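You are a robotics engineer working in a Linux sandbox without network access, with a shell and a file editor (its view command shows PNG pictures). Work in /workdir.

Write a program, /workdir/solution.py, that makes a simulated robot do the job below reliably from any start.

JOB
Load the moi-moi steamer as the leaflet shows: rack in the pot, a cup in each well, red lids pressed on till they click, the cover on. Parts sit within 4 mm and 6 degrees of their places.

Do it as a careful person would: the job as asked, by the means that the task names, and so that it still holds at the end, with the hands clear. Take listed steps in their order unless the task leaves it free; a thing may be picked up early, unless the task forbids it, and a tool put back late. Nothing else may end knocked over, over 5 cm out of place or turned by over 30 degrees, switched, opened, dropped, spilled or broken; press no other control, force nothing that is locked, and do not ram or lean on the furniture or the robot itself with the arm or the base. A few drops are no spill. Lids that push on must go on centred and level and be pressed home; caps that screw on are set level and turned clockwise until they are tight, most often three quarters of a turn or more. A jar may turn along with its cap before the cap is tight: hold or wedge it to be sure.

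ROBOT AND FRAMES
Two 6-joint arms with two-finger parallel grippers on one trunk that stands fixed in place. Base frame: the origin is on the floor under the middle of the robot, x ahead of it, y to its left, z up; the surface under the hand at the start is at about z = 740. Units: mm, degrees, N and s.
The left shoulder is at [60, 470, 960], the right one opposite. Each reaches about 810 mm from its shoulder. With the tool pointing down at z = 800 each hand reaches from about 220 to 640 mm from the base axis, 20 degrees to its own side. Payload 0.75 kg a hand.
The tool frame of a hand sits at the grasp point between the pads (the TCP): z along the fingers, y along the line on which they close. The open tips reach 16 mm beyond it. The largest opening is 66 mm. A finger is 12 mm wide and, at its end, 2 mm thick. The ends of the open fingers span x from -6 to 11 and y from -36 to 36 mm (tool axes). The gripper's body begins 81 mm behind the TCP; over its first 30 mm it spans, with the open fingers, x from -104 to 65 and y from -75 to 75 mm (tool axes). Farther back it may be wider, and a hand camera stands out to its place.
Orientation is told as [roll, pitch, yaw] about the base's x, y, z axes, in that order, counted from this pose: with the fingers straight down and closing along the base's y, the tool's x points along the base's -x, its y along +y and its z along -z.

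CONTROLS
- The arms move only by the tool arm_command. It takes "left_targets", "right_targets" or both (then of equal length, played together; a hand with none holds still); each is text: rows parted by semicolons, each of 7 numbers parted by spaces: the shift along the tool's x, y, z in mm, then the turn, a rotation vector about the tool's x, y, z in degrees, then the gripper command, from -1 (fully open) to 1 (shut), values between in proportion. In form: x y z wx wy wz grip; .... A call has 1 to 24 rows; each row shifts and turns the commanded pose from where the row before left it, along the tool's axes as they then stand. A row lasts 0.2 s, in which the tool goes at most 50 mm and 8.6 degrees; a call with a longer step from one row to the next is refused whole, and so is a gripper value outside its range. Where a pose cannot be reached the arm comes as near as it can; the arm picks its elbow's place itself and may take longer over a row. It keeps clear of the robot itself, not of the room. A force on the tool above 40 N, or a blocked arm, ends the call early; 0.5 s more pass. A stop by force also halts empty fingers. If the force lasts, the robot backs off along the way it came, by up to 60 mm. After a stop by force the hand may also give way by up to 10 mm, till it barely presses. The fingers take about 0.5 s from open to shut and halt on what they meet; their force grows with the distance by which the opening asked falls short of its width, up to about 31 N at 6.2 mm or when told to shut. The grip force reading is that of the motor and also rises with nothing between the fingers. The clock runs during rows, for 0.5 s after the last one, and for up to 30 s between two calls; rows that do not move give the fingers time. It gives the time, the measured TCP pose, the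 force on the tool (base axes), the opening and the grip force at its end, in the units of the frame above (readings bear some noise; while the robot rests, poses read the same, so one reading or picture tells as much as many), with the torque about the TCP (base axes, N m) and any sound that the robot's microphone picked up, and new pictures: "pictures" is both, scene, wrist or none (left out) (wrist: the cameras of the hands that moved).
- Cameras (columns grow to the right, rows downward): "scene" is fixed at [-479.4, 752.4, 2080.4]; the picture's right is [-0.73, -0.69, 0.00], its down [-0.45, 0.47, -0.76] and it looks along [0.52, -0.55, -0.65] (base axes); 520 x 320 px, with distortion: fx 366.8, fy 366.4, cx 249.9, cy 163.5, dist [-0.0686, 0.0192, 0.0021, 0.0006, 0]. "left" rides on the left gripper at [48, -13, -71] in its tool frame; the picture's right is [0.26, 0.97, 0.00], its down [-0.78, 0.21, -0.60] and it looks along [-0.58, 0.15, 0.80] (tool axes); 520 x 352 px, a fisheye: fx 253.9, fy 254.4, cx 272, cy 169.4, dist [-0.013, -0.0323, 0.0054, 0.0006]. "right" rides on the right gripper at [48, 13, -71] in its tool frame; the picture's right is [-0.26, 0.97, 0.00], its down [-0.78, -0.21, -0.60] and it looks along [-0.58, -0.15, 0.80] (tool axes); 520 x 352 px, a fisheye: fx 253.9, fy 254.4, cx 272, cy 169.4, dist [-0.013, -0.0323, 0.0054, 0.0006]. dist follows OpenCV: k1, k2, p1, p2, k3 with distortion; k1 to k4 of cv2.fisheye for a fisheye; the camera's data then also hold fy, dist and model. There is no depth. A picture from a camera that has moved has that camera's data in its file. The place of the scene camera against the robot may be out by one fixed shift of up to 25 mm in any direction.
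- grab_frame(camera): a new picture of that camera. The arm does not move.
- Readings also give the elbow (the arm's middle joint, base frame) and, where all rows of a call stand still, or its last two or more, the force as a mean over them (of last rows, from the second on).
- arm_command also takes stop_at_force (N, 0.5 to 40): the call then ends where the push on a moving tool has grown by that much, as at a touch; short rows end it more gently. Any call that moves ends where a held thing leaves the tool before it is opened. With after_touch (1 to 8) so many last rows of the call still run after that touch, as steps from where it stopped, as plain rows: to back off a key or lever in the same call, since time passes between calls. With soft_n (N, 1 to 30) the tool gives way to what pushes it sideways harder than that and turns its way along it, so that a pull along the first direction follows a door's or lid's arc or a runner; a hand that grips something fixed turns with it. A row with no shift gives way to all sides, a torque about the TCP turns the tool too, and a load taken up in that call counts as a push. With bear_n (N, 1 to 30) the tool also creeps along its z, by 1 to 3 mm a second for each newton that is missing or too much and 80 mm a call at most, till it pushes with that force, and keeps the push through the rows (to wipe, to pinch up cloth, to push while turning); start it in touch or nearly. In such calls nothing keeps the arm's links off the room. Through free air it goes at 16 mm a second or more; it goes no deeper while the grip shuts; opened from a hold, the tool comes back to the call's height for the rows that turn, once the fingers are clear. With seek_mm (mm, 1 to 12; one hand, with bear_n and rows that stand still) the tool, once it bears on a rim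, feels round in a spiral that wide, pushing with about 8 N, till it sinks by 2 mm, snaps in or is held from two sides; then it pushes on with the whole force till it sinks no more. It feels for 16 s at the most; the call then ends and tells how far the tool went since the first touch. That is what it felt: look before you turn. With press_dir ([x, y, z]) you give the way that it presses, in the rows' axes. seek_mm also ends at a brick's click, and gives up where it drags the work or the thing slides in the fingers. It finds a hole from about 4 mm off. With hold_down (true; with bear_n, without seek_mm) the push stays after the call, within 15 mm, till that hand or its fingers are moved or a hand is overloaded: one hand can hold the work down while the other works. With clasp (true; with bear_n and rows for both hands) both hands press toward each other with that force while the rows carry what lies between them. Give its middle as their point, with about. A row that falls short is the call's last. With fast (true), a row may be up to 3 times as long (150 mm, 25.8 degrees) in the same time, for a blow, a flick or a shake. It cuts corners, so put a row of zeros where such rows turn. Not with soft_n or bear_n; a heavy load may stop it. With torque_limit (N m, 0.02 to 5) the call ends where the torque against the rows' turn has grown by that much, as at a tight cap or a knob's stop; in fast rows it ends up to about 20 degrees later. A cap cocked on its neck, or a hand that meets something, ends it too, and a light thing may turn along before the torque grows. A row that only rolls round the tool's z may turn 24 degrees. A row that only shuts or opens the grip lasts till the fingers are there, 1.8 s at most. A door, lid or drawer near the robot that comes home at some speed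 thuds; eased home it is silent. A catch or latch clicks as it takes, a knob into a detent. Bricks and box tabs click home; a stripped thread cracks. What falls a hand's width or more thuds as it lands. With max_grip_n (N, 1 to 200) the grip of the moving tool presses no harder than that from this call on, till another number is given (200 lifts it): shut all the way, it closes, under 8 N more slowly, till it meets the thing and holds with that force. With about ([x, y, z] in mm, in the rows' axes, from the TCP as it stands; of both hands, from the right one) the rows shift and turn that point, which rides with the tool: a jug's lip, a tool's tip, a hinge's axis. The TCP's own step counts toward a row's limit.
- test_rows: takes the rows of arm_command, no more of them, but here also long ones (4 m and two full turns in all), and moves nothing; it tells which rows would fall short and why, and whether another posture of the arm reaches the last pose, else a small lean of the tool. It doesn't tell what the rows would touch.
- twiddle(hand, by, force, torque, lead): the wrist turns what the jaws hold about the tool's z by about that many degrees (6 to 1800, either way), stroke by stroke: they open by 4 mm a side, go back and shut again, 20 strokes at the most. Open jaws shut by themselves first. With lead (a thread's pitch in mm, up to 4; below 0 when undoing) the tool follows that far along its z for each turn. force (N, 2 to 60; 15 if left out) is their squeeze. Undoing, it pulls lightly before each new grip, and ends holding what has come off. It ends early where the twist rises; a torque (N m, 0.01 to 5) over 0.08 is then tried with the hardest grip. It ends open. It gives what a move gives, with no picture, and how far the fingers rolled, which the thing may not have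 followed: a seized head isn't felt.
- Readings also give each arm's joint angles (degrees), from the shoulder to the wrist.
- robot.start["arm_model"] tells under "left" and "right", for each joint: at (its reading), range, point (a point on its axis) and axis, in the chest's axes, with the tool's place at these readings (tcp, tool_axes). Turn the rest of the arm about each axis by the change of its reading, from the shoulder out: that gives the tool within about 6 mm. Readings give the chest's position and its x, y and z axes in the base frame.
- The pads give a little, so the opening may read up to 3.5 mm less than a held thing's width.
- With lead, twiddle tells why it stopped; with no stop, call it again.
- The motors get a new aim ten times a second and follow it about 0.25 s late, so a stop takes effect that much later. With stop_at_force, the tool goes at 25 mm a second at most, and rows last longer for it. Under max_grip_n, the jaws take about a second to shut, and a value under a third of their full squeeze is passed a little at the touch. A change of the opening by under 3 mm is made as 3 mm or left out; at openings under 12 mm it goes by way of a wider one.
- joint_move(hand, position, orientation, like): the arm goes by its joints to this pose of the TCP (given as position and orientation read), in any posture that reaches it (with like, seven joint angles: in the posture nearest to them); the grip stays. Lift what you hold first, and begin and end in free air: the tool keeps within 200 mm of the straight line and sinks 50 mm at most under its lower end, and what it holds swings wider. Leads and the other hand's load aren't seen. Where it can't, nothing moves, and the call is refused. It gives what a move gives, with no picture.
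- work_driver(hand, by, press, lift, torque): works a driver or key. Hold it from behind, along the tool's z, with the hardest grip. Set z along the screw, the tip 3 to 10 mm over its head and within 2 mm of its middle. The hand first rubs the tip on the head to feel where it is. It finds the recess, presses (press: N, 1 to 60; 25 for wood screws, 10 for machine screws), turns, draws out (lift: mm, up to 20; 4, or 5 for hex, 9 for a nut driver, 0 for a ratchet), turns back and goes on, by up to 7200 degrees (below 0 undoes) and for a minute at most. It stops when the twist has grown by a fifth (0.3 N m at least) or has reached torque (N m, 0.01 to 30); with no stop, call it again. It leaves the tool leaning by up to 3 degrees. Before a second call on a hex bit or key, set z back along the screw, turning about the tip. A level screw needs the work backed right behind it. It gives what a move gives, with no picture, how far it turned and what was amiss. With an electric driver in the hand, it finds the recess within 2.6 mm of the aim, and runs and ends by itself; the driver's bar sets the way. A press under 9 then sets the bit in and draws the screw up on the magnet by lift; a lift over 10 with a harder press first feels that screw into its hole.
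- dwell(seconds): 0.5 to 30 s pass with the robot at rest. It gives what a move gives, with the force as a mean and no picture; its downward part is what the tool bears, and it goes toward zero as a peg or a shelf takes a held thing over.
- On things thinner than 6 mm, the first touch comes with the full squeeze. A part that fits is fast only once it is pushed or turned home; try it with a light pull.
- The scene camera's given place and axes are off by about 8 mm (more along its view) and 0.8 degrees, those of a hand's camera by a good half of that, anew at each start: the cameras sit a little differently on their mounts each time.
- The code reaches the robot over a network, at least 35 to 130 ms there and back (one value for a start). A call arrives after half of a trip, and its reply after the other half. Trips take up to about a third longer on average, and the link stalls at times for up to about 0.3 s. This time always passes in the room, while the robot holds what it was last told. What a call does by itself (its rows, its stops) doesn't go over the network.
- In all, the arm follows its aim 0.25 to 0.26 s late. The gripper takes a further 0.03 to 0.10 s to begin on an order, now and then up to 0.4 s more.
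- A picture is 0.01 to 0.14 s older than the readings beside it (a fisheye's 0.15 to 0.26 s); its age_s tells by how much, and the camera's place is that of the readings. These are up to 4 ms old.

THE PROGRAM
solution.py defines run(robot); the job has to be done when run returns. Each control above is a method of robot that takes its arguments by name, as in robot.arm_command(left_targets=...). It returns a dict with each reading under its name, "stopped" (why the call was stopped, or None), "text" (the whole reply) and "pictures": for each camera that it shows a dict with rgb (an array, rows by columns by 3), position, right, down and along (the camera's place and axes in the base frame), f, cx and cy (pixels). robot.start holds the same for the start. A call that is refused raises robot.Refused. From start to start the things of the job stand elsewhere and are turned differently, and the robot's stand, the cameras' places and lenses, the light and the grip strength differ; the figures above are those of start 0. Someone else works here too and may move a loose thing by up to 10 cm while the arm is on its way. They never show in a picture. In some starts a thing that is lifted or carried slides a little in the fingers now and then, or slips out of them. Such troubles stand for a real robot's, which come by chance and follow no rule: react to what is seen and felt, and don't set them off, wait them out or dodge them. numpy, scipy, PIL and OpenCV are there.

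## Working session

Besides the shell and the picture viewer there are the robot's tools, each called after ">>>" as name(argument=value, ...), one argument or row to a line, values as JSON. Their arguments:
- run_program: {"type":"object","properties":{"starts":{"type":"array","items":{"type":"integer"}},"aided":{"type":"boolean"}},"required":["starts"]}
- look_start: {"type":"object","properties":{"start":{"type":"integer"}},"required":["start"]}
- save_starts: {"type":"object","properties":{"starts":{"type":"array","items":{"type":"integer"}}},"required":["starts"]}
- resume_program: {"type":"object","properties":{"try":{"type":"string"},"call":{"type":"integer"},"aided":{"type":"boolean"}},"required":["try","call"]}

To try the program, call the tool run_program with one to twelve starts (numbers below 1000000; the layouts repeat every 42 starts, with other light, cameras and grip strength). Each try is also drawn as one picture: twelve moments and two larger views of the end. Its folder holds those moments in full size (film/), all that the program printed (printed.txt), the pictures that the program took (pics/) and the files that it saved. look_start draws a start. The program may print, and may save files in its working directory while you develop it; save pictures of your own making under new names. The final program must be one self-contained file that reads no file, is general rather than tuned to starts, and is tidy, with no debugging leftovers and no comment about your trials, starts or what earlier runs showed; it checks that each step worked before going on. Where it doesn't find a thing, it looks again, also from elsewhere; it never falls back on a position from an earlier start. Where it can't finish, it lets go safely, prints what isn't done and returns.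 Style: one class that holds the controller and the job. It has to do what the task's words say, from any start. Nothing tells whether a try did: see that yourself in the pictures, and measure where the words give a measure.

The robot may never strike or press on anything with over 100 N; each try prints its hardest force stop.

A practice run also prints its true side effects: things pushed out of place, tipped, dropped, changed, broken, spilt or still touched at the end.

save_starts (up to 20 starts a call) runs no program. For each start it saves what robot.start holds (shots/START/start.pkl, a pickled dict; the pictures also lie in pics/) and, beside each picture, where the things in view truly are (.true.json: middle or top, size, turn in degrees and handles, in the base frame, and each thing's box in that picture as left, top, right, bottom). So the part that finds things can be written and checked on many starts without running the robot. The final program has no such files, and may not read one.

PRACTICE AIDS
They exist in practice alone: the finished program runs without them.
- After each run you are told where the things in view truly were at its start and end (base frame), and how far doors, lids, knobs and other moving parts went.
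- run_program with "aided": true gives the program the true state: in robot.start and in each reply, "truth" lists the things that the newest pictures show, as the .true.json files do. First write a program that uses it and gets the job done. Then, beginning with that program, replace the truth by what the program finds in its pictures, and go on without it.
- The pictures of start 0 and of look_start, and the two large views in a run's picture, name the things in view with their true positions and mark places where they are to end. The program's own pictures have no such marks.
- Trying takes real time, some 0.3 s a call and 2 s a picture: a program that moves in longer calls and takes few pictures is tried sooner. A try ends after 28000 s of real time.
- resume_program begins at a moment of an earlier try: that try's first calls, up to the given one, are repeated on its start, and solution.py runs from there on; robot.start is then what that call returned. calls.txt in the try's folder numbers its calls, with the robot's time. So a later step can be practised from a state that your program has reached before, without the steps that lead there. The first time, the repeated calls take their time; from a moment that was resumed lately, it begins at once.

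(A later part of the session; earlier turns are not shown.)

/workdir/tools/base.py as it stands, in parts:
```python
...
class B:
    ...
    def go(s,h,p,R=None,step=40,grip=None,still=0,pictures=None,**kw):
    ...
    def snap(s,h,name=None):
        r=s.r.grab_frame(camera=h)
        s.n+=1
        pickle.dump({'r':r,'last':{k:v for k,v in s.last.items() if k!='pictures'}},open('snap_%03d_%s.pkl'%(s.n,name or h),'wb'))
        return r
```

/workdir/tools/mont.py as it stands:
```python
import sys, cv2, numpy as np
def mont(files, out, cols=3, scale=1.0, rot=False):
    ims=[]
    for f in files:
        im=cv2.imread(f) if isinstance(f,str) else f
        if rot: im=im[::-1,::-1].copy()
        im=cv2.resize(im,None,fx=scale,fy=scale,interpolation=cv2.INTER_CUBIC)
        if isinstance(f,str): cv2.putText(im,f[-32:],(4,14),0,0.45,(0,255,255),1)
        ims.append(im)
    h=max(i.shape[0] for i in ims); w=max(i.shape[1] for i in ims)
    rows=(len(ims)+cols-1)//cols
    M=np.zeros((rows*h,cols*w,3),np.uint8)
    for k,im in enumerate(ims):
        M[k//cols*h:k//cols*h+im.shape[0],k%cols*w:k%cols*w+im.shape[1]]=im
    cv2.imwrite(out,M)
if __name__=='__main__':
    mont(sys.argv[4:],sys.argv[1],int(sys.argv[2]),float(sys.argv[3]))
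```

```bash
cd /workdir; ls runs runs/003_start0 runs/003_start0/pics; cat runs/003_start0/calls.txt | cut -c1-200 | head -20; head -c 3000 runs/003_start0/printed.txt;  python3 tools/mont.py view/a.png 2 1.8 $(ls runs/003_start0/pics/*left.png | head -7 | tail -6)
```

```text
runs:
003_start0

runs/003_start0:
calls.txt
film
film.png
pics
printed.txt
snap_001_left.pkl
snap_002_left.pkl
snap_003_left.pkl
snap_004_left.pkl
snap_005_left.pkl
snap_006_left.pkl
snap_007_left.pkl
snap_008_left.pkl
snap_009_left.pkl
snap_010_left.pkl
snap_011_right.pkl
snap_012_right.pkl
snap_013_right.pkl
snap_014_right.pkl
snap_015_right.pkl
snap_016_right.pkl
solution.py

runs/003_start0/pics:
000_left.json
000_left.png
000_right.json
000_right.png
000_scene.json
000_scene.png
002_left.json
002_left.png
004_left.json
004_left.png
006_left.json
006_left.png
009_left.json
009_left.png
011_left.json
011_left.png
013_left.json
013_left.png
015_left.json
015_left.png
018_left.json
018_left.png
021_left.json
021_left.png
023_left.json
023_left.png
027_right.json
027_right.png
029_right.json
029_right.png
031_right.json
031_right.png
034_right.json
034_right.png
036_right.json
036_right.png
038_right.json
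038_right.png
1 2.0 s arm_command
2 2.0 s grab_frame
3 3.0 s arm_command
4 3.0 s grab_frame
5 4.5 s arm_command
6 4.6 s grab_frame
7 5.5 s arm_command
8 5.6 s grab_frame
9 6.9 s arm_command
10 7.0 s grab_frame
11 8.9 s arm_command
12 8.9 s grab_frame
13 10.2 s arm_command
14 10.3 s grab_frame
15 11.1 s arm_command
16 11.1 s grab_frame
17 12.4 s arm_command
18 15.0 s arm_command
19 15.0 s grab_frame
20 16.0 s arm_command
[{'name': 'steamer pot', 'centre': [540.0, 114.0, 790.0], 'size': [289.0, 224.0, 100.0], 'yaw': 4.0, 'tilt': 0, 'foot_top_z': [740.0, 840.0]}, {'name': 'steamer rack', 'centre': [590.0, 355.0, 782.0], 'size': [204.0, 204.0, 84.0], 'yaw': -90.0, 'tilt': 0, 'foot_top_z': [740.0, 824.0]}, {'name': 'moi-moi cup', 'centre': [275.0, 116.0, 765.0], 'size': [54.0, 54.0, 50.0], 'yaw': -120.0, 'tilt': 0, 'foot_top_z': [740.0, 790.0]}, {'name': 'moi-moi cup', 'centre': [556.0, 527.0, 765.0], 'size': [54.0, 54.0, 50.0], 'yaw': -143.0, 'tilt': 0, 'foot_top_z': [740.0, 790.0]}, {'name': 'moi-moi cup', 'centre': [444.0, 357.0, 765.0], 'size': [54.0, 54.0, 50.0], 'yaw': 86.0, 'tilt': 0, 'foot_top_z': [740.0, 790.0]}, {'name': 'moi-moi cup', 'centre': [747.0, 474.0, 765.0], 'size': [54.0, 54.0, 50.0], 'yaw': 74.0, 'tilt': 0, 'foot_top_z': [740.0, 790.0]}, {'name': 'moi-moi cup', 'centre': [417.0, 475.0, 765.0], 'size': [54.0, 54.0, 50.0], 'yaw': -103.0, 'tilt': 0, 'foot_top_z': [740.0, 790.0]}, {'name': 'steamer cover', 'centre': [595.0, -160.0, 760.0], 'size': [230.0, 230.0, 41.0], 'yaw': -90.0, 'tilt': 0, 'foot_top_z': [740.0, 781.0]}, {'name': 'red cup lid', 'centre': [432.0, -61.0, 746.0], 'size': [56.0, 56.0, 12.0], 'yaw': -89.0, 'tilt': 0, 'foot_top_z': [740.0, 752.0]}, {'name': 'red cup lid', 'centre': [325.0, -32.0, 746.0], 'size': [56.0, 56.0, 12.0], 'yaw': 121.0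, 'tilt': 0, 'foot_top_z': [740.0, 752.0]}, {'name': 'red cup lid', 'centre': [360.0, -243.0, 746.0], 'size': [56.0, 56.0, 12.0], 'yaw': -108.0, 'tilt': 0, 'foot_top_z': [740.0, 752.0]}, {'name': 'red cup lid', 'centre': [644.0, -375.0, 746.0], 'size': [56.0, 56.0, 12.0], 'yaw': 33.0, 'tilt': 0, 'foot_top_z': [740.0, 752.0]}, {'name': 'red cup lid', 'centre': [436.0, -413.0, 746.0], 'size': [56.0, 56.0, 12.0], 'yaw': 103.0, 'tilt': 0, 'foot_top_z': [740.0, 752.0]}]
left cmd [ 560  200 1000] [  0. -25. -15.] err [-2.8  4.8 -2.6] [0.1 1.1 0.7] F [-8.7, 5.6, -2.9] w 66.0 0.0 t 2.0
time_s: 2.0
left_position: [557.2, 204.8, 997.4]
left_orientation: [-0.2, -23.9, -14.2]
left_ft_force: [-8.7, 5.6, -2.9]
left_moment: [-0.02, 0.13, 0.1]
left_grip_width: 66.0
left_gripper_force: 0.0
left_joint angles: [30.3, 26.2, 0.0, 68.1, -7.0, 62.8, 17.9]
left_elbow: [221.1, 376.1, 1203.0]
right_position: [348.6, -39.2, 1003.5]
right_orientation: [-1.1, 1.0, 0.4]
right_ft_force: [-0.6, 1.0, 1.1]
right_moment: [-0.06, -0.02, -0.06]
right_grip_width: 66.0
right_gripper_force: 0.1
right_joint angles: [56.1, 36.4, 0.0, 46.5, 0.2, 98.5, 55.6]
right_elbow: [185.9, -281.9, 1166.1]
left joints allow a turn about the tool's z of: [190.0, -150.0]
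chest position: [-0.1, -0.1, 960.1]
chest axes: [[1.0, 0.0, 0.0], [0.0, 1.0, 0.0], [0.0, 0.0, 1.0]]
dict_keys(['stopped', 'text', 'taken', 'truth', 'pictures']) taken
left cmd [620 170 960] [ -0. -30. -15.] err [-3.5  4.  -4.6] [ 0.5  1.  -0.1] F [-10.4, 6.4, -1.3] w 66.0 0.1 t 3.0
left cmd [590 355 950] [0. 0. 0.] err [-0.7  0.  -1.3] [-0.   0.4  0.4] F [-14.5, 1.8, -3.3] w 66.0 0.0 t 
```

View /workdir/view/a.png

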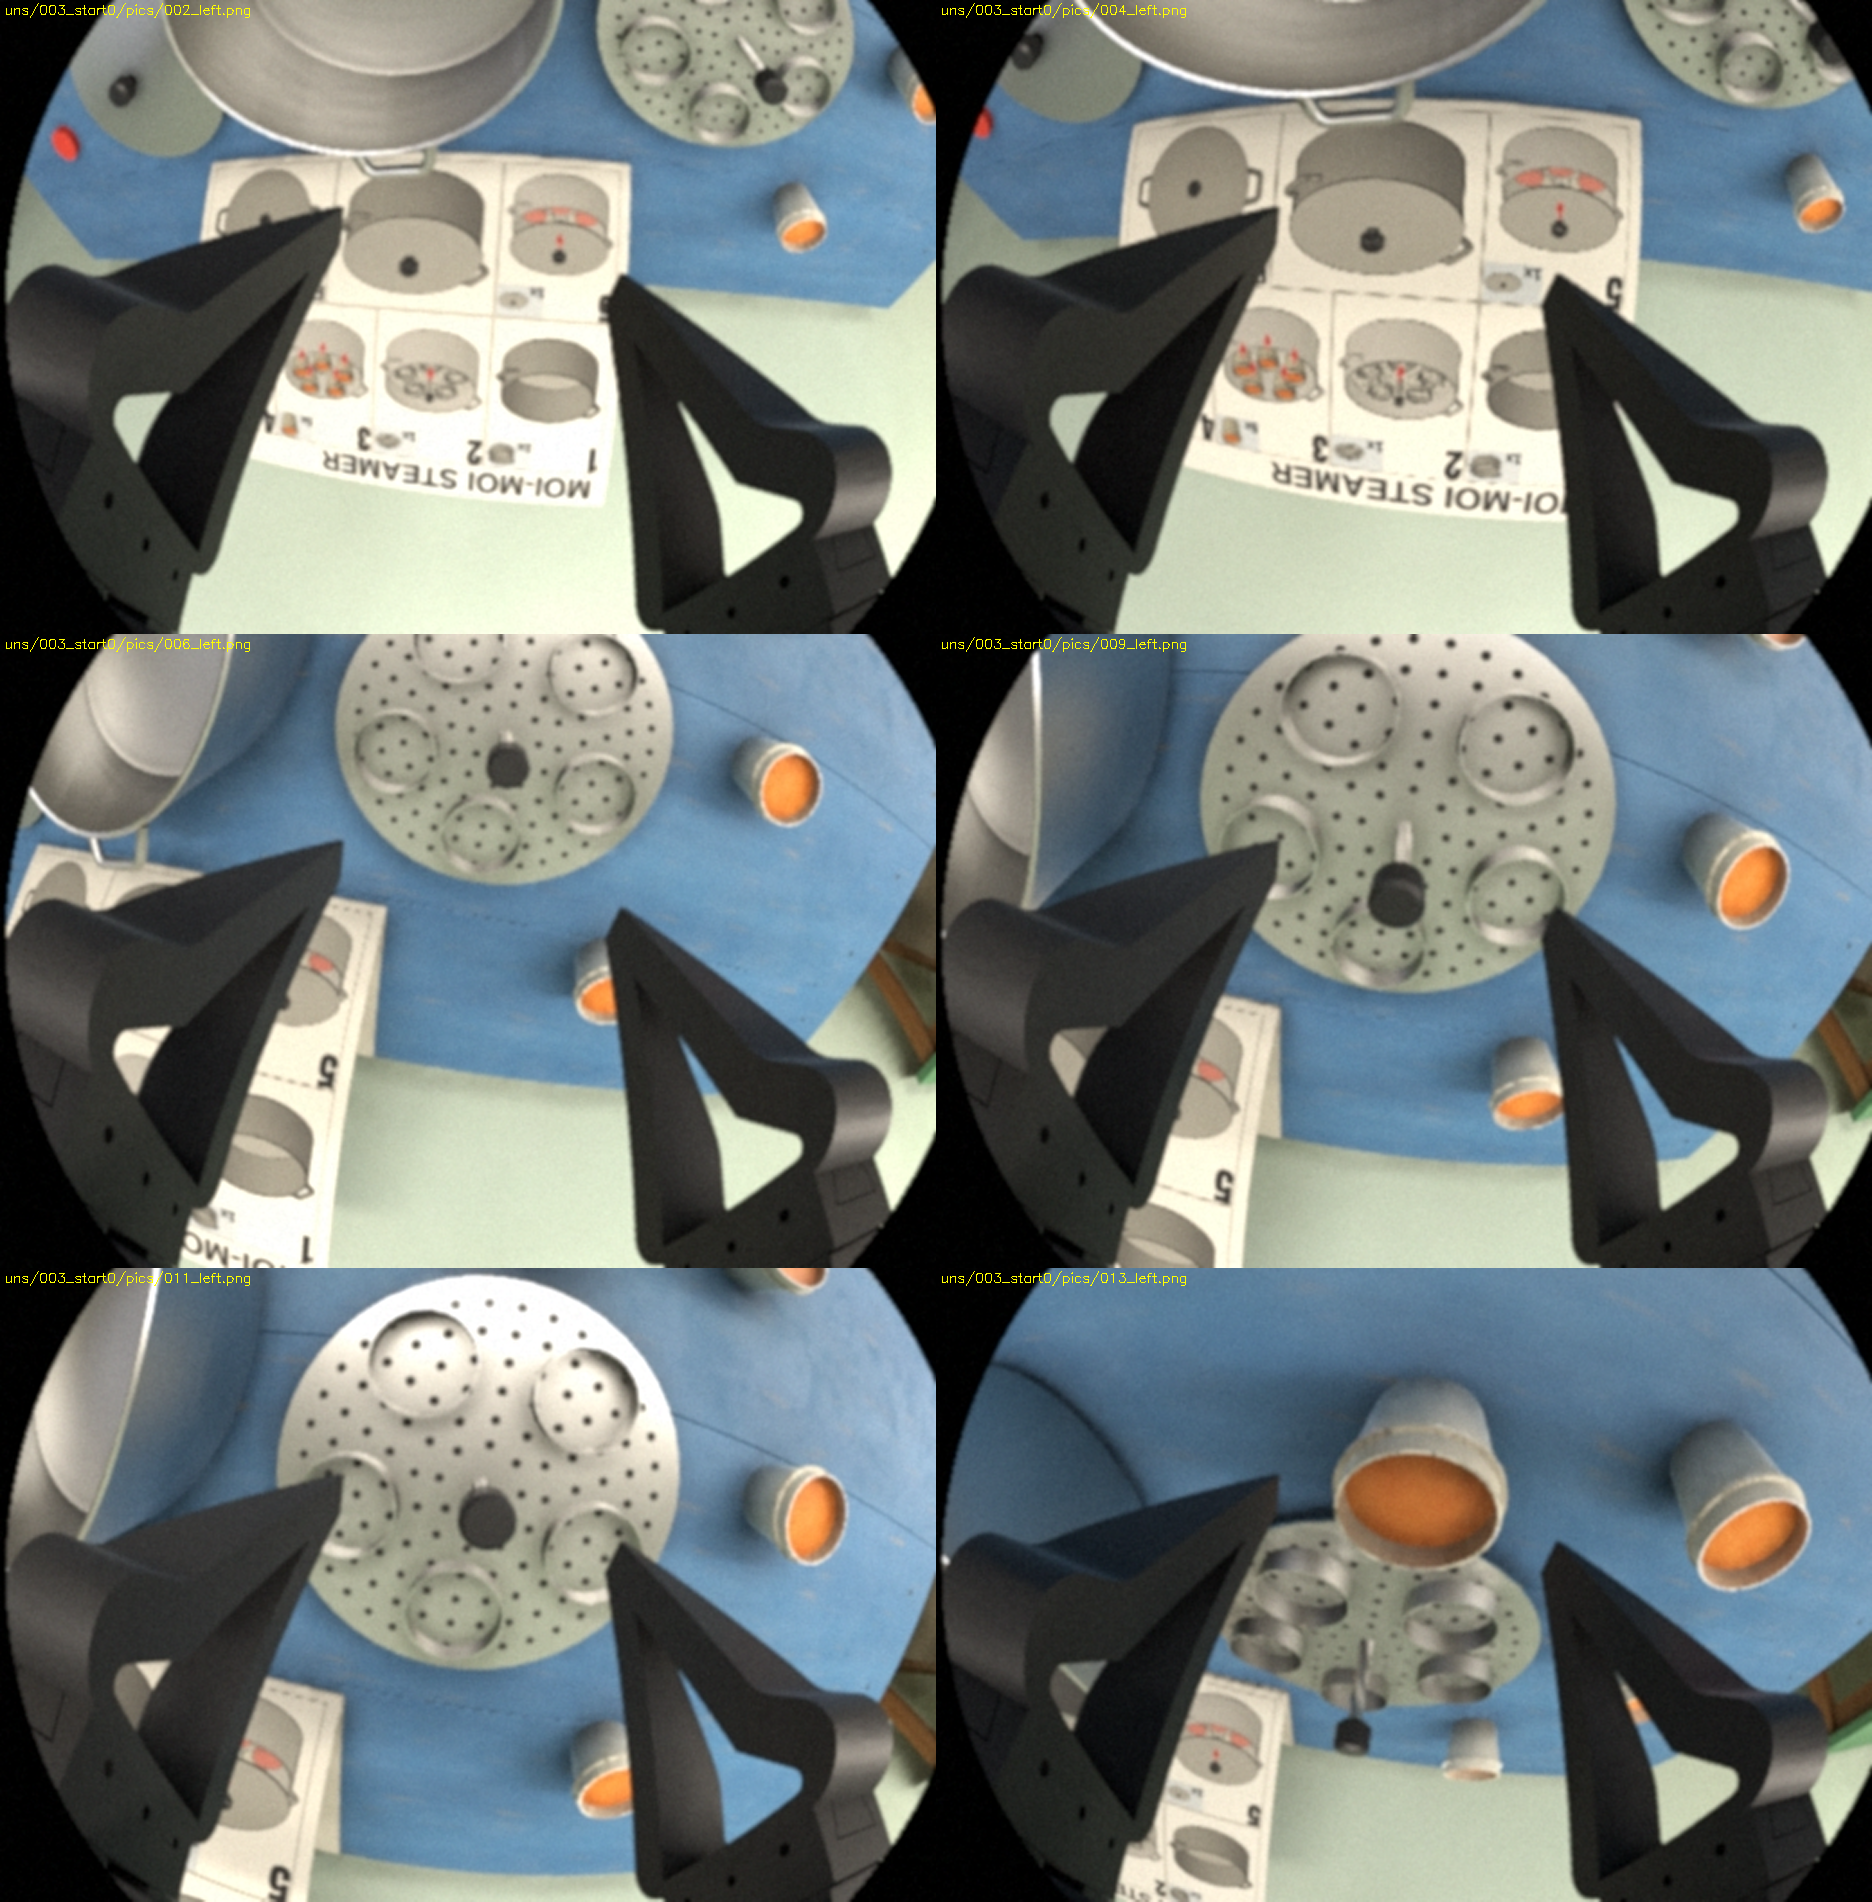

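```bash
cd /workdir; python3 tools/mont.py view/a.png 3 1.2 runs/003_start0/pics/{015_left,018_left,021_left,023_left,027_right,029_right,031_right,034_right,038_right}.png
```

```text
(no output)
```

View /workdir/view/a.png

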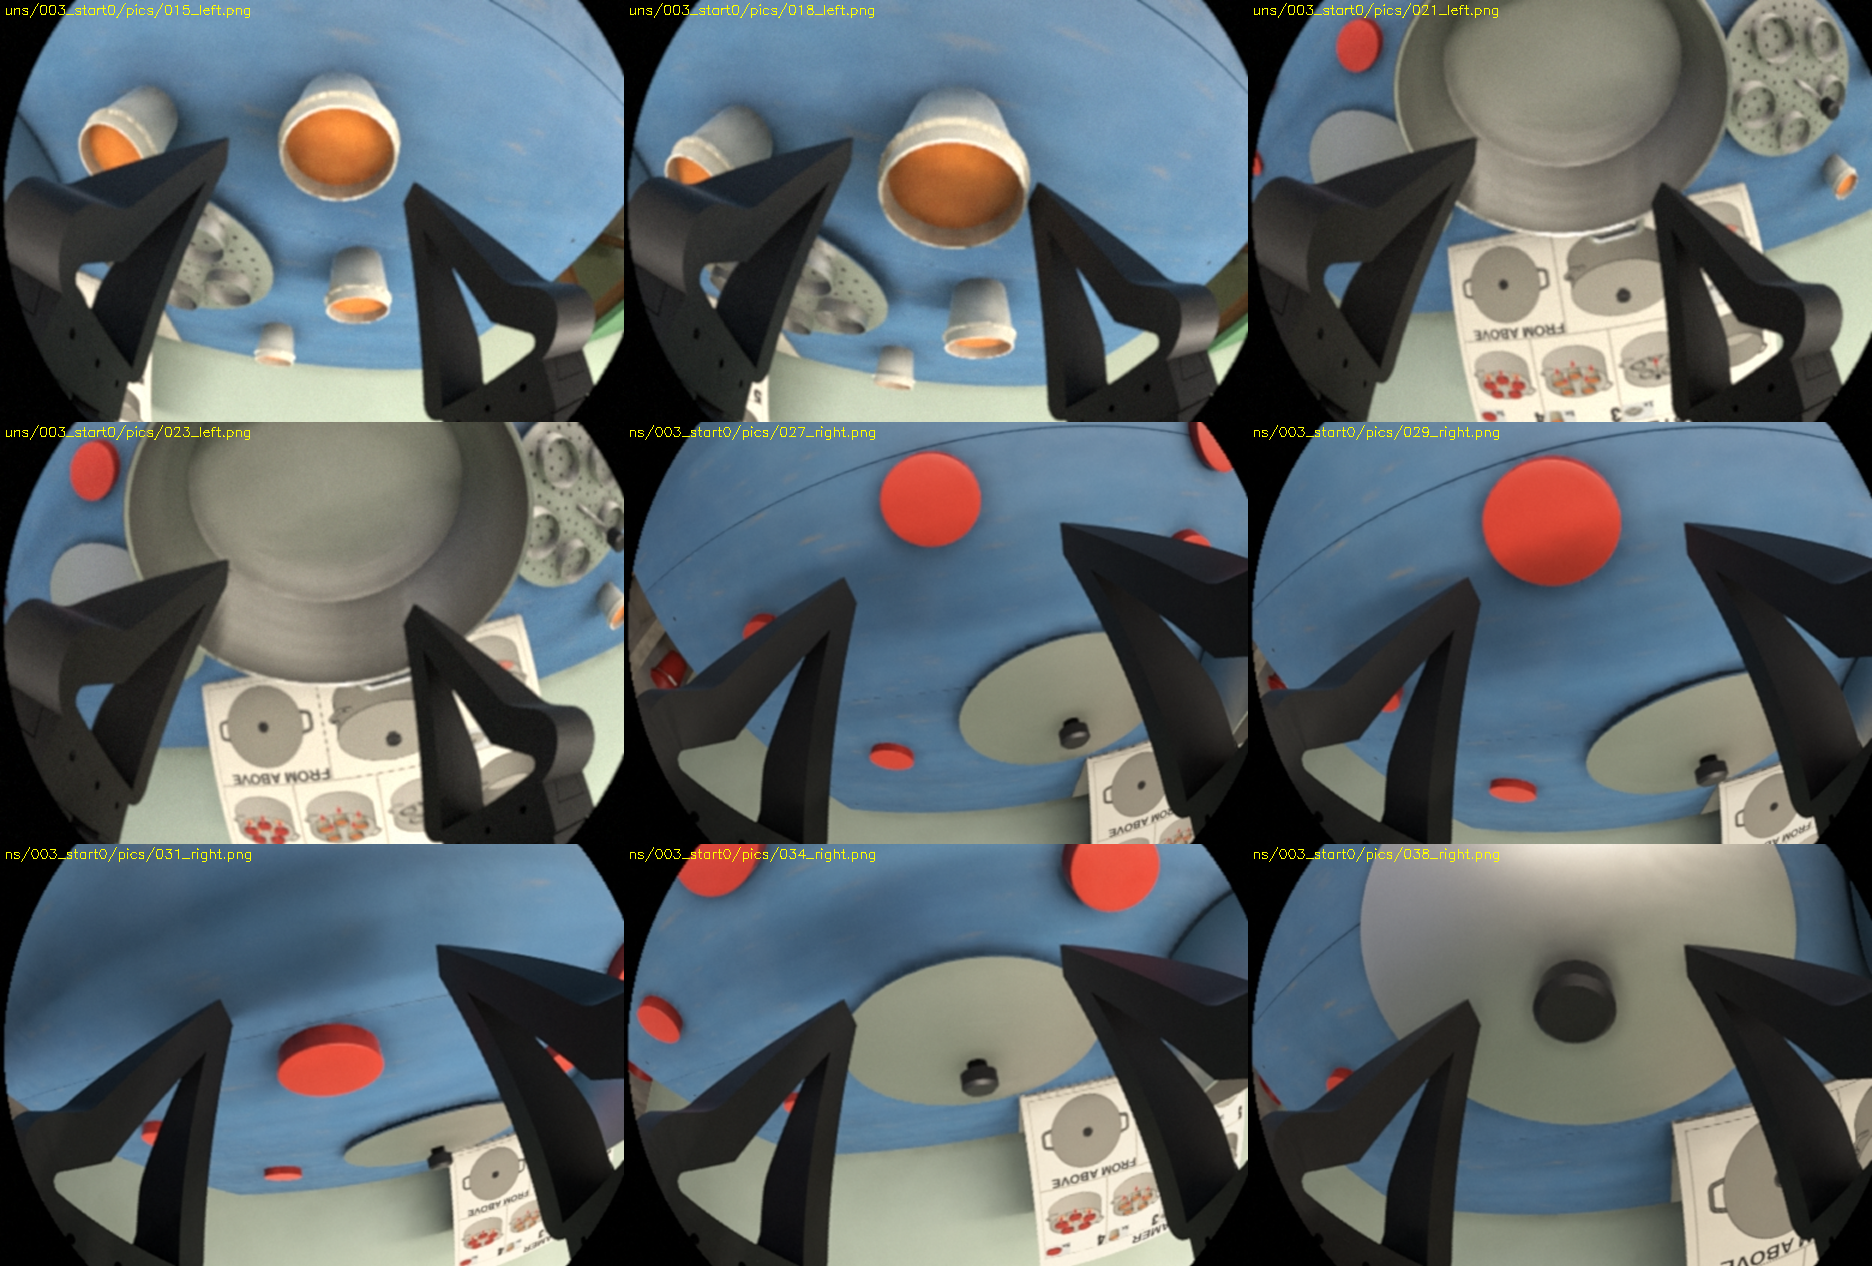

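View /workdir/runs/003_start0/film.png

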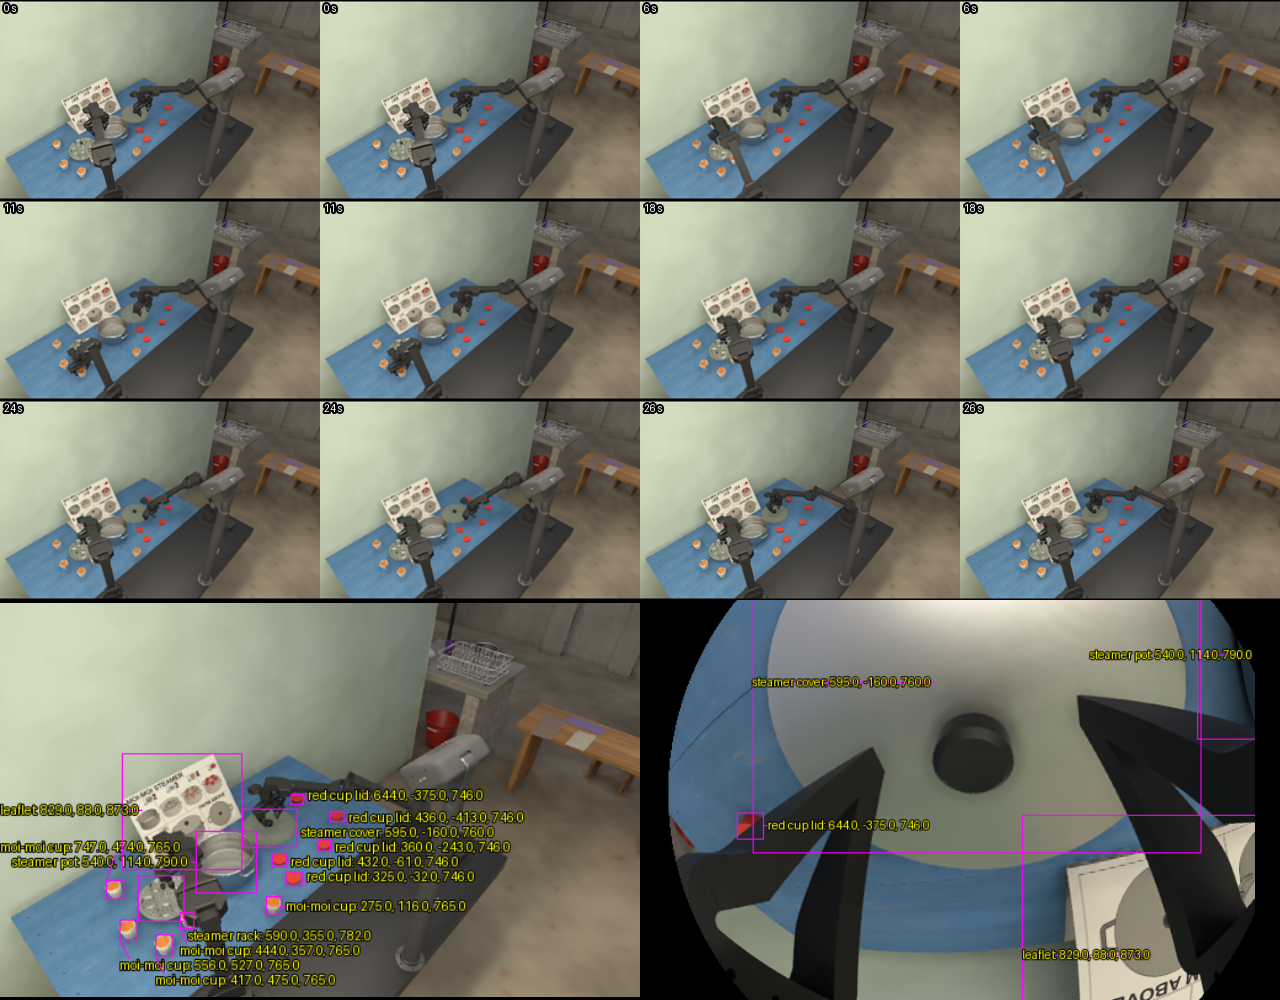

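```bash
cd /workdir; cat tools/base.py > solution.py; cat >> solution.py <<'E'
def run(robot):
    b=B(robot)
    P=np.array([380,60,870.])
    b.go('right',[300,-350,1000],[0,0,0])
    b.go('left',P,[0,0,0])
    for i in range(2): b.go('left',P)
    for ax in range(3):
        print('axis',ax)
        for d in [2,4,6,8,6,4,2,0,-2,-4,-2,0]:
            q=P.copy(); q[ax]+=d
            b.go('left',q); print('     ',b.last['left_joint angles'])
    print(robot.test_rows(left_targets='-100 0 0 0 0 0 -1')['text'])
    b.go('left',[500,200,1000],[0,-30,-20])
    b.go('left',[720,130,985],[0,-45,-25]); b.snap('left')
    b.go('left',[750,130,990],[0,-40,-25]); b.snap('left')
    b.go('left',[750,90,990],[0,-40,-25]); b.snap('left')
    b.go('left',[730,50,990],[0,-50,-30]); b.snap('left')
    b.go('left',[500,200,1000],[0,-30,-20])
E
```

```text
(no output)
```

>>> run_program(
  starts=[0],
  aided=true,
)

```text
start 0: the program ran to its end; ended at 41 s after 51 calls; force stops 0; side effects: none; picture: runs/004_start0/film.png
truly, at the start (base frame, mm): steamer pot middle [540.0, 114.0, 790.0], turned 4.0 degrees; steamer rack middle [590.0, 355.0, 782.0], turned -90.0 degrees; moi-moi cup middle [275.0, 116.0, 765.0], turned -120.0 degrees; moi-moi cup middle [556.0, 527.0, 765.0], turned -143.0 degrees; moi-moi cup middle [444.0, 357.0, 765.0], turned 86.0 degrees; moi-moi cup middle [747.0, 474.0, 765.0], turned 74.0 degrees; moi-moi cup middle [417.0, 475.0, 765.0], turned -103.0 degrees; steamer cover middle [595.0, -160.0, 760.0], turned -90.0 degrees; red cup lid middle [432.0, -61.0, 746.0], turned -89.0 degrees; red cup lid middle [325.0, -32.0, 746.0], turned 121.0 degrees; red cup lid middle [360.0, -243.0, 746.0], turned -108.0 degrees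; red cup lid middle [644.0, -375.0, 746.0], turned 33.0 degrees; red cup lid middle [436.0, -413.0, 746.0], turned 103.0 degrees
truly, at the end (base frame, mm): steamer pot middle [540.0, 114.0, 790.0], turned 4.0 degrees; steamer rack middle [590.0, 355.0, 782.0], turned -90.0 degrees; moi-moi cup middle [275.0, 116.0, 765.0], turned -120.0 degrees; moi-moi cup middle [556.0, 527.0, 765.0], turned -143.0 degrees; moi-moi cup middle [444.0, 357.0, 765.0], turned 86.0 degrees; moi-moi cup middle [747.0, 474.0, 765.0], turned 74.0 degrees; moi-moi cup middle [417.0, 475.0, 765.0], turned -103.0 degrees; steamer cover middle [595.0, -160.0, 760.0], turned -90.0 degrees; red cup lid middle [432.0, -61.0, 746.0], turned -89.0 degrees; red cup lid middle [325.0, -32.0, 746.0], turned 121.0 degrees; red cup lid middle [360.0, -243.0, 746.0], turned -108.0 degrees; red cup lid middle [644.0, -375.0, 746.0], turned 33.0 degrees; red cup lid middle [436.0, -413.0, 746.0], turned 103.0 degrees; leaflet middle [829.0, 88.0, 873.0], turned -90.0 degrees
]
left cmd [380.  60. 874.] [0. 0. 0.] err [ 1.5  0.7 -6.3] [ 0.6  0.2 -0.1] F [2.4, -3.8, -1.8] w 66.0 0.0 t 25.6
      [52.0, 39.2, 0.0, 67.7, -0.2, 73.7, 51.9]
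left cmd [380.  60. 876.] [0. 0. 0.] err [ 0.7  1.5 -8.3] [ 0.9  0.4 -0.1] F [0.5, -0.7, -1.5] w 66.0 0.0 t 26.3
      [52.0, 39.2, 0.0, 67.7, -0.2, 74.1, 51.9]
left cmd [380.  60. 878.] [0. 0. 0.] err [  0.1   2.3 -10.1] [ 1.1  0.6 -0.1] F [1.0, -1.1, -3.0] w 66.0 0.1 t 27.1
      [52.0, 39.2, 0.0, 67.7, -0.2, 74.4, 51.9]
left cmd [380.  60. 876.] [0. 0. 0.] err [ 0.2  2.1 -8. ] [ 1.1  0.5 -0.1] F [2.2, -3.9, -0.5] w 66.0 0.1 t 27.8
      [52.0, 39.2, 0.0, 67.7, -0.2, 74.3, 51.9]
left cmd [380.  60. 874.] [0. 0. 0.] err [ 1.   1.3 -5.8] [ 0.9  0.4 -0.1] F [1.5, -2.6, -1.6] w 66.0 0.1 t 28.6
      [52.0, 39.2, 0.0, 67.7, -0.2, 74.1, 51.9]
left cmd [380.  60. 872.] [0. 0. 0.] err [ 1.2  0.2 -4. ] [ 0.6  0.2 -0.1] F [4.3, -3.7, 0.2] w 66.0 0.0 t 29.3
      [52.0, 39.2, 0.0, 67.7, -0.2, 73.7, 51.9]
left cmd [380.  60. 870.] [0. 0. 0.] err [ 2.  -0.2 -1.8] [ 0.4 -0.  -0.1] F [3.8, -5.0, 0.8] w 66.0 0.1 t 30.1
      [52.0, 39.2, 0.0, 67.7, -0.2, 73.5, 51.9]
left cmd [380.  60. 868.] [0. 0. 0.] err [ 2.1 -0.7 -0.6] [ 0.3 -0.1 -0.1] F [2.9, -3.8, 1.3] w 66.0 0.0 t 30.8
      [52.0, 39.2, 0.0, 67.8, -0.2, 73.1, 51.9]
left cmd [380.  60. 866.] [0. 0. 0.] err [ 2.3 -1.1  1.3] [ 0.2 -0.2 -0.1] F [1.8, -3.1, 2.1] w 66.0 0.1 t 31.6
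      [52.0, 39.2, 0.0, 67.9, -0.2, 73.0, 51.9]
left cmd [380.  60. 868.] [0. 0. 0.] err [ 2.1 -0.8 -0.8] [ 0.2 -0.1 -0.1] F [-0.5, -0.5, 0.0] w 66.0 0.0 t 32.3
      [52.0, 39.2, 0.0, 67.9, -0.2, 73.1, 51.9]
left cmd [380.  60. 870.] [0. 0. 0.] err [ 2.1 -0.1 -2.9] [ 0.4 -0.  -0.1] F [0.4, -0.7, 0.0] w 66.0 0.1 t 33.0
      [52.0, 39.2, 0.0, 67.9, -0.2, 73.3, 51.9]
every row is in reach
left cmd [ 500  200 1000] [ -0. -30. -20.] err [ 0.  -2.1 -6. ] [0.6 0.9 0.2] F [7.5, -5.5, 1.2] w 66.0 0.0 t 34.8
left cmd [720 130 985] [  0. -45. -25.] err [-27.9   3.3   6.6] [0.3 1.5 0.7] F [-2.1, -0.5, 1.4] w 66.0 0.1 t 36.8
left cmd [750 130 990] [  0. -40. -25.] err [-57.9   3.6   0.7] [-1.7 -2.9  0.7] F [-1.3, 0.5, 1.6] w 66.0 0.0 t 37.6
left cmd [750  90 990] [  0. -40. -25.] err [-58.1  43.7  -2.7] [-1.5 -2.6  0.6] F [1.5, -1.3, 1.7] w 66.0 0.0 t 38.4
left cmd [730  50 990] [  0. -50. -30.] err [-57.5  45.3 -26. ] [-0.  -0.8  0.6] F [15.9, -9.2, 0.6] w 66.0 0.1 t 39.4
left cmd [ 500  200 1000] [ -0. -30. -20.] err [-55.9  42.7 -23.4] [-1.  -2.8  0.6] F [6.6, -3.4, 0.2] w 66.0 0.0 t 41.4
```

```bash
cd /workdir; d=$(ls -d runs/* | tail -1); cut -c1-150 $d/printed.txt | sed 's/\[0. 0. 0.\]//; s/w 66.0 0..//'| paste - - | head -60; python3 tools/mont.py view/a.png 2 1.5 $(ls $d/pics/*left.png | tail -4)
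```

```text
right cmd [ 300 -350 1000]  err [0.2 2.6 0. ] [ 0.7  0.1 -0.1] F [5.3, 3.4, 2.0]  t 2.2	left cmd [380.  60. 870.]  err [ 0.7  4.5 -1.4] [ 0.7  0.3 -0.3] F [-6.5, 8.3, 0.2]  t 4.5
left cmd [380.  60. 870.]  err [ 1.6  3.2 -1.6] [ 0.6  0.2 -0.3] F [-6.8, 8.6, 0.8]  t 5.2	left cmd [380.  60. 870.]  err [ 1.7  3.1 -1.6] [ 0.5  0.2 -0.3] F [-6.0, 8.0, -0.3]  t 6.0
axis 0	left cmd [382.  60. 870.]  err [ 0.6  2.1 -1.4] [ 0.4  0.1 -0.3] F [-6.5, 9.1, -0.2]  t 6.7
      [51.7, 38.8, 0.0, 68.2, -0.2, 73.4, 51.5]	left cmd [384.  60. 870.]  err [-0.8  1.1 -1.1] [ 0.4  0.1 -0.2] F [-6.3, 9.6, -0.4]  t 7.5
      [51.7, 39.1, 0.0, 67.7, -0.2, 73.6, 51.5]	left cmd [386.  60. 870.]  err [-2.4  0.6 -1.1] [ 0.5  0.1 -0.2] F [-7.8, 8.3, -1.2]  t 8.2
      [51.7, 39.3, 0.0, 67.3, -0.2, 73.8, 51.5]	left cmd [388.  60. 870.]  err [-2.1  0.2 -1.3] [ 0.5  0.1 -0.1] F [-7.6, 9.0, -0.8]  t 9.0
      [51.6, 39.7, 0.0, 66.7, -0.2, 74.1, 51.5]	left cmd [386.  60. 870.]  err [ 0.   0.1 -1.3] [ 0.5  0.1 -0.1] F [-1.1, 1.3, 1.4]  t 9.7
      [51.6, 39.7, 0.0, 66.7, -0.2, 74.1, 51.5]	left cmd [384.  60. 870.]  err [ 2.2 -0.5 -1.3] [ 0.3 -0.  -0.1] F [2.8, -3.8, 1.5]  t 10.5
      [51.6, 39.7, 0.0, 66.7, -0.2, 73.9, 51.5]	left cmd [382.  60. 870.]  err [ 3.7  0.3 -3.1] [ 0.4 -0.  -0.1] F [4.2, -5.4, 1.0]  t 11.2
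      [51.6, 39.7, 0.0, 67.1, -0.2, 73.7, 51.5]	left cmd [380.  60. 870.]  err [ 4.3  1.9 -5.9] [ 0.6  0.2 -0.1] F [7.0, -7.1, 0.4]  t 12.0
      [51.6, 39.6, 0.0, 67.7, -0.2, 73.4, 51.5]	left cmd [378.  60. 870.]  err [ 3.9  2.1 -8.1] [ 0.9  0.4 -0.1] F [7.1, -8.2, -1.2]  t 12.7
      [51.8, 39.6, 0.0, 68.1, -0.2, 73.2, 51.8]	left cmd [376.  60. 870.]  err [  3.3   2.9 -10.2] [ 1.1  0.6 -0.1] F [7.9, -9.5, -0.9]  t 13.5
      [51.9, 39.5, 0.0, 68.7, -0.2, 73.0, 51.9]	left cmd [378.  60. 870.]  err [  1.2   2.8 -10.1] [ 1.1  0.6 -0.1] F [1.0, -2.0, -2.0]  t 14.2
      [52.0, 39.5, 0.0, 68.7, -0.2, 73.0, 51.9]	left cmd [380.  60. 870.]  err [-1.1  3.2 -9.8] [ 1.2  0.7 -0.1] F [-2.9, 4.1, -2.2]  t 15.0
      [52.0, 39.5, 0.0, 68.7, -0.2, 73.2, 51.9]	axis 1
left cmd [380.  62. 870.]  err [-0.5  0.6 -9.6] [ 1.1  0.5 -0.1] F [4.8, -7.7, -1.7]  t 15.7	      [52.0, 39.5, 0.0, 68.6, -0.2, 73.1, 51.9]
left cmd [380.  64. 870.]  err [ -0.9  -0.7 -10.7] [ 1.1  0.6 -0.1] F [7.5, -8.8, -2.0]  t 16.5	      [52.0, 39.4, 0.0, 69.0, -0.2, 72.8, 51.9]
left cmd [380.  66. 870.]  err [ -1.4  -1.8 -10.1] [ 1.1  0.5 -0.1] F [7.7, -9.9, -2.4]  t 17.2	      [51.9, 39.2, 0.0, 69.3, -0.2, 72.7, 51.9]
left cmd [380.  68. 870.]  err [-1.2 -1.1 -9.8] [ 1.1  0.5 -0.1] F [7.6, -9.8, -1.2]  t 18.0	      [51.7, 38.8, 0.0, 70.1, -0.2, 72.4, 51.7]
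left cmd [380.  66. 870.]  err [-1.3  1.1 -9.7] [ 1.1  0.6 -0.1] F [1.9, -3.5, -3.4]  t 18.7	      [51.7, 38.7, 0.0, 70.1, -0.2, 72.4, 51.7]
left cmd [380.  64. 870.]  err [-1.4  3.2 -9.3] [ 1.1  0.6 -0.1] F [-2.6, 3.5, -3.0]  t 19.6	      [51.7, 38.7, 0.0, 70.0, -0.2, 72.5, 51.7]
left cmd [380.  62. 870.]  err [ 0.   3.5 -6. ] [ 0.9  0.4 -0.1] F [-4.7, 4.4, -2.1]  t 20.3	      [51.7, 38.7, 0.0, 69.4, -0.2, 72.9, 51.7]
left cmd [380.  60. 870.]  err [ 1.7  3.4 -2.6] [ 0.6  0.2 -0.1] F [-5.1, 7.3, -0.2]  t 21.1	      [51.7, 38.7, 0.0, 68.6, -0.2, 73.2, 51.7]
left cmd [380.  58. 870.]  err [ 2.4  3.9 -1. ] [ 0.5  0.1 -0.1] F [-7.2, 9.7, -1.5]  t 21.8	      [51.8, 38.8, 0.0, 68.2, -0.2, 73.4, 51.7]
left cmd [380.  56. 870.]  err [ 2.4  3.5 -0.8] [ 0.5  0.1 -0.1] F [-6.5, 9.7, -0.2]  t 22.6	      [51.9, 39.2, 0.0, 67.4, -0.2, 73.8, 51.9]
left cmd [380.  58. 870.]  err [ 2.5  1.3 -0.8] [ 0.4 -0.  -0.1] F [0.7, 0.3, 0.7]  t 23.3	      [52.0, 39.2, 0.0, 67.4, -0.2, 73.7, 51.9]
left cmd [380.  60. 870.]  err [ 2.4 -0.7 -1.8] [ 0.3 -0.  -0.1] F [3.9, -5.4, 1.2]  t 24.1	      [52.0, 39.2, 0.0, 67.6, -0.2, 73.5, 51.9]
axis 2	left cmd [380.  60. 872.]  err [ 1.9 -0.2 -4.3] [ 0.5 -0.  -0.1] F [2.2, -2.1, 0.3]  t 24.8
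      [52.0, 39.2, 0.0, 67.7, -0.2, 73.5, 51.9]	left cmd [380.  60. 874.]  err [ 1.5  0.7 -6.3] [ 0.6  0.2 -0.1] F [2.4, -3.8, -1.8]  t 25.6
      [52.0, 39.2, 0.0, 67.7, -0.2, 73.7, 51.9]	left cmd [380.  60. 876.]  err [ 0.7  1.5 -8.3] [ 0.9  0.4 -0.1] F [0.5, -0.7, -1.5]  t 26.3
      [52.0, 39.2, 0.0, 67.7, -0.2, 74.1, 51.9]	left cmd [380.  60. 878.]  err [  0.1   2.3 -10.1] [ 1.1  0.6 -0.1] F [1.0, -1.1, -3.0]  t 27.1
      [52.0, 39.2, 0.0, 67.7, -0.2, 74.4, 51.9]	left cmd [380.  60. 876.]  err [ 0.2  2.1 -8. ] [ 1.1  0.5 -0.1] F [2.2, -3.9, -0.5]  t 27.8
      [52.0, 39.2, 0.0, 67.7, -0.2, 74.3, 51.9]	left cmd [380.  60. 874.]  err [ 1.   1.3 -5.8] [ 0.9  0.4 -0.1] F [1.5, -2.6, -1.6]  t 28.6
      [52.0, 39.2, 0.0, 67.7, -0.2, 74.1, 51.9]	left cmd [380.  60. 872.]  err [ 1.2  0.2 -4. ] [ 0.6  0.2 -0.1] F [4.3, -3.7, 0.2]  t 29.3
      [52.0, 39.2, 0.0, 67.7, -0.2, 73.7, 51.9]	left cmd [380.  60. 870.]  err [ 2.  -0.2 -1.8] [ 0.4 -0.  -0.1] F [3.8, -5.0, 0.8]  t 30.1
      [52.0, 39.2, 0.0, 67.7, -0.2, 73.5, 51.9]	left cmd [380.  60. 868.]  err [ 2.1 -0.7 -0.6] [ 0.3 -0.1 -0.1] F [2.9, -3.8, 1.3]  t 30.8
      [52.0, 39.2, 0.0, 67.8, -0.2, 73.1, 51.9]	left cmd [380.  60. 866.]  err [ 2.3 -1.1  1.3] [ 0.2 -0.2 -0.1] F [1.8, -3.1, 2.1]  t 31.6
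      [52.0, 39.2, 0.0, 67.9, -0.2, 73.0, 51.9]	left cmd [380.  60. 868.]  err [ 2.1 -0.8 -0.8] [ 0.2 -0.1 -0.1] F [-0.5, -0.5, 0.0]  t 32.3
      [52.0, 39.2, 0.0, 67.9, -0.2, 73.1, 51.9]	left cmd [380.  60. 870.]  err [ 2.1 -0.1 -2.9] [ 0.4 -0.  -0.1] F [0.4, -0.7, 0.0]  t 33.0
      [52.0, 39.2, 0.0, 67.9, -0.2, 73.3, 51.9]	every row is in reach
left cmd [ 500  200 1000] [ -0. -30. -20.] err [ 0.  -2.1 -6. ] [0.6 0.9 0.2] F [7.5, -5.5, 1.2]  t 34.8	left cmd [720 130 985] [  0. -45. -25.] err [-27.9   3.3   6.6] [0.3 1.5 0.7] F [-2.1, -0.5, 1.4]  t 36.8
left cmd [750 130 990] [  0. -40. -25.] err [-57.9   3.6   0.7] [-1.7 -2.9  0.7] F [-1.3, 0.5, 1.6]  t 37.6	left cmd [750  90 990] [  0. -40. -25.] err [-58.1  43.7  -2.7] [-1.5 -2.6  0.6] F [1.5, -1.3, 1.7]  t 38.4
left cmd [730  50 990] [  0. -50. -30.] err [-57.5  45.3 -26. ] [-0.  -0.8  0.6] F [15.9, -9.2, 0.6]  t 39.4	left cmd [ 500  200 1000] [ -0. -30. -20.] err [-55.9  42.7 -23.4] [-1.  -2.8  0.6] F [6.6, -3.4, 0.2]  t 41.4
```

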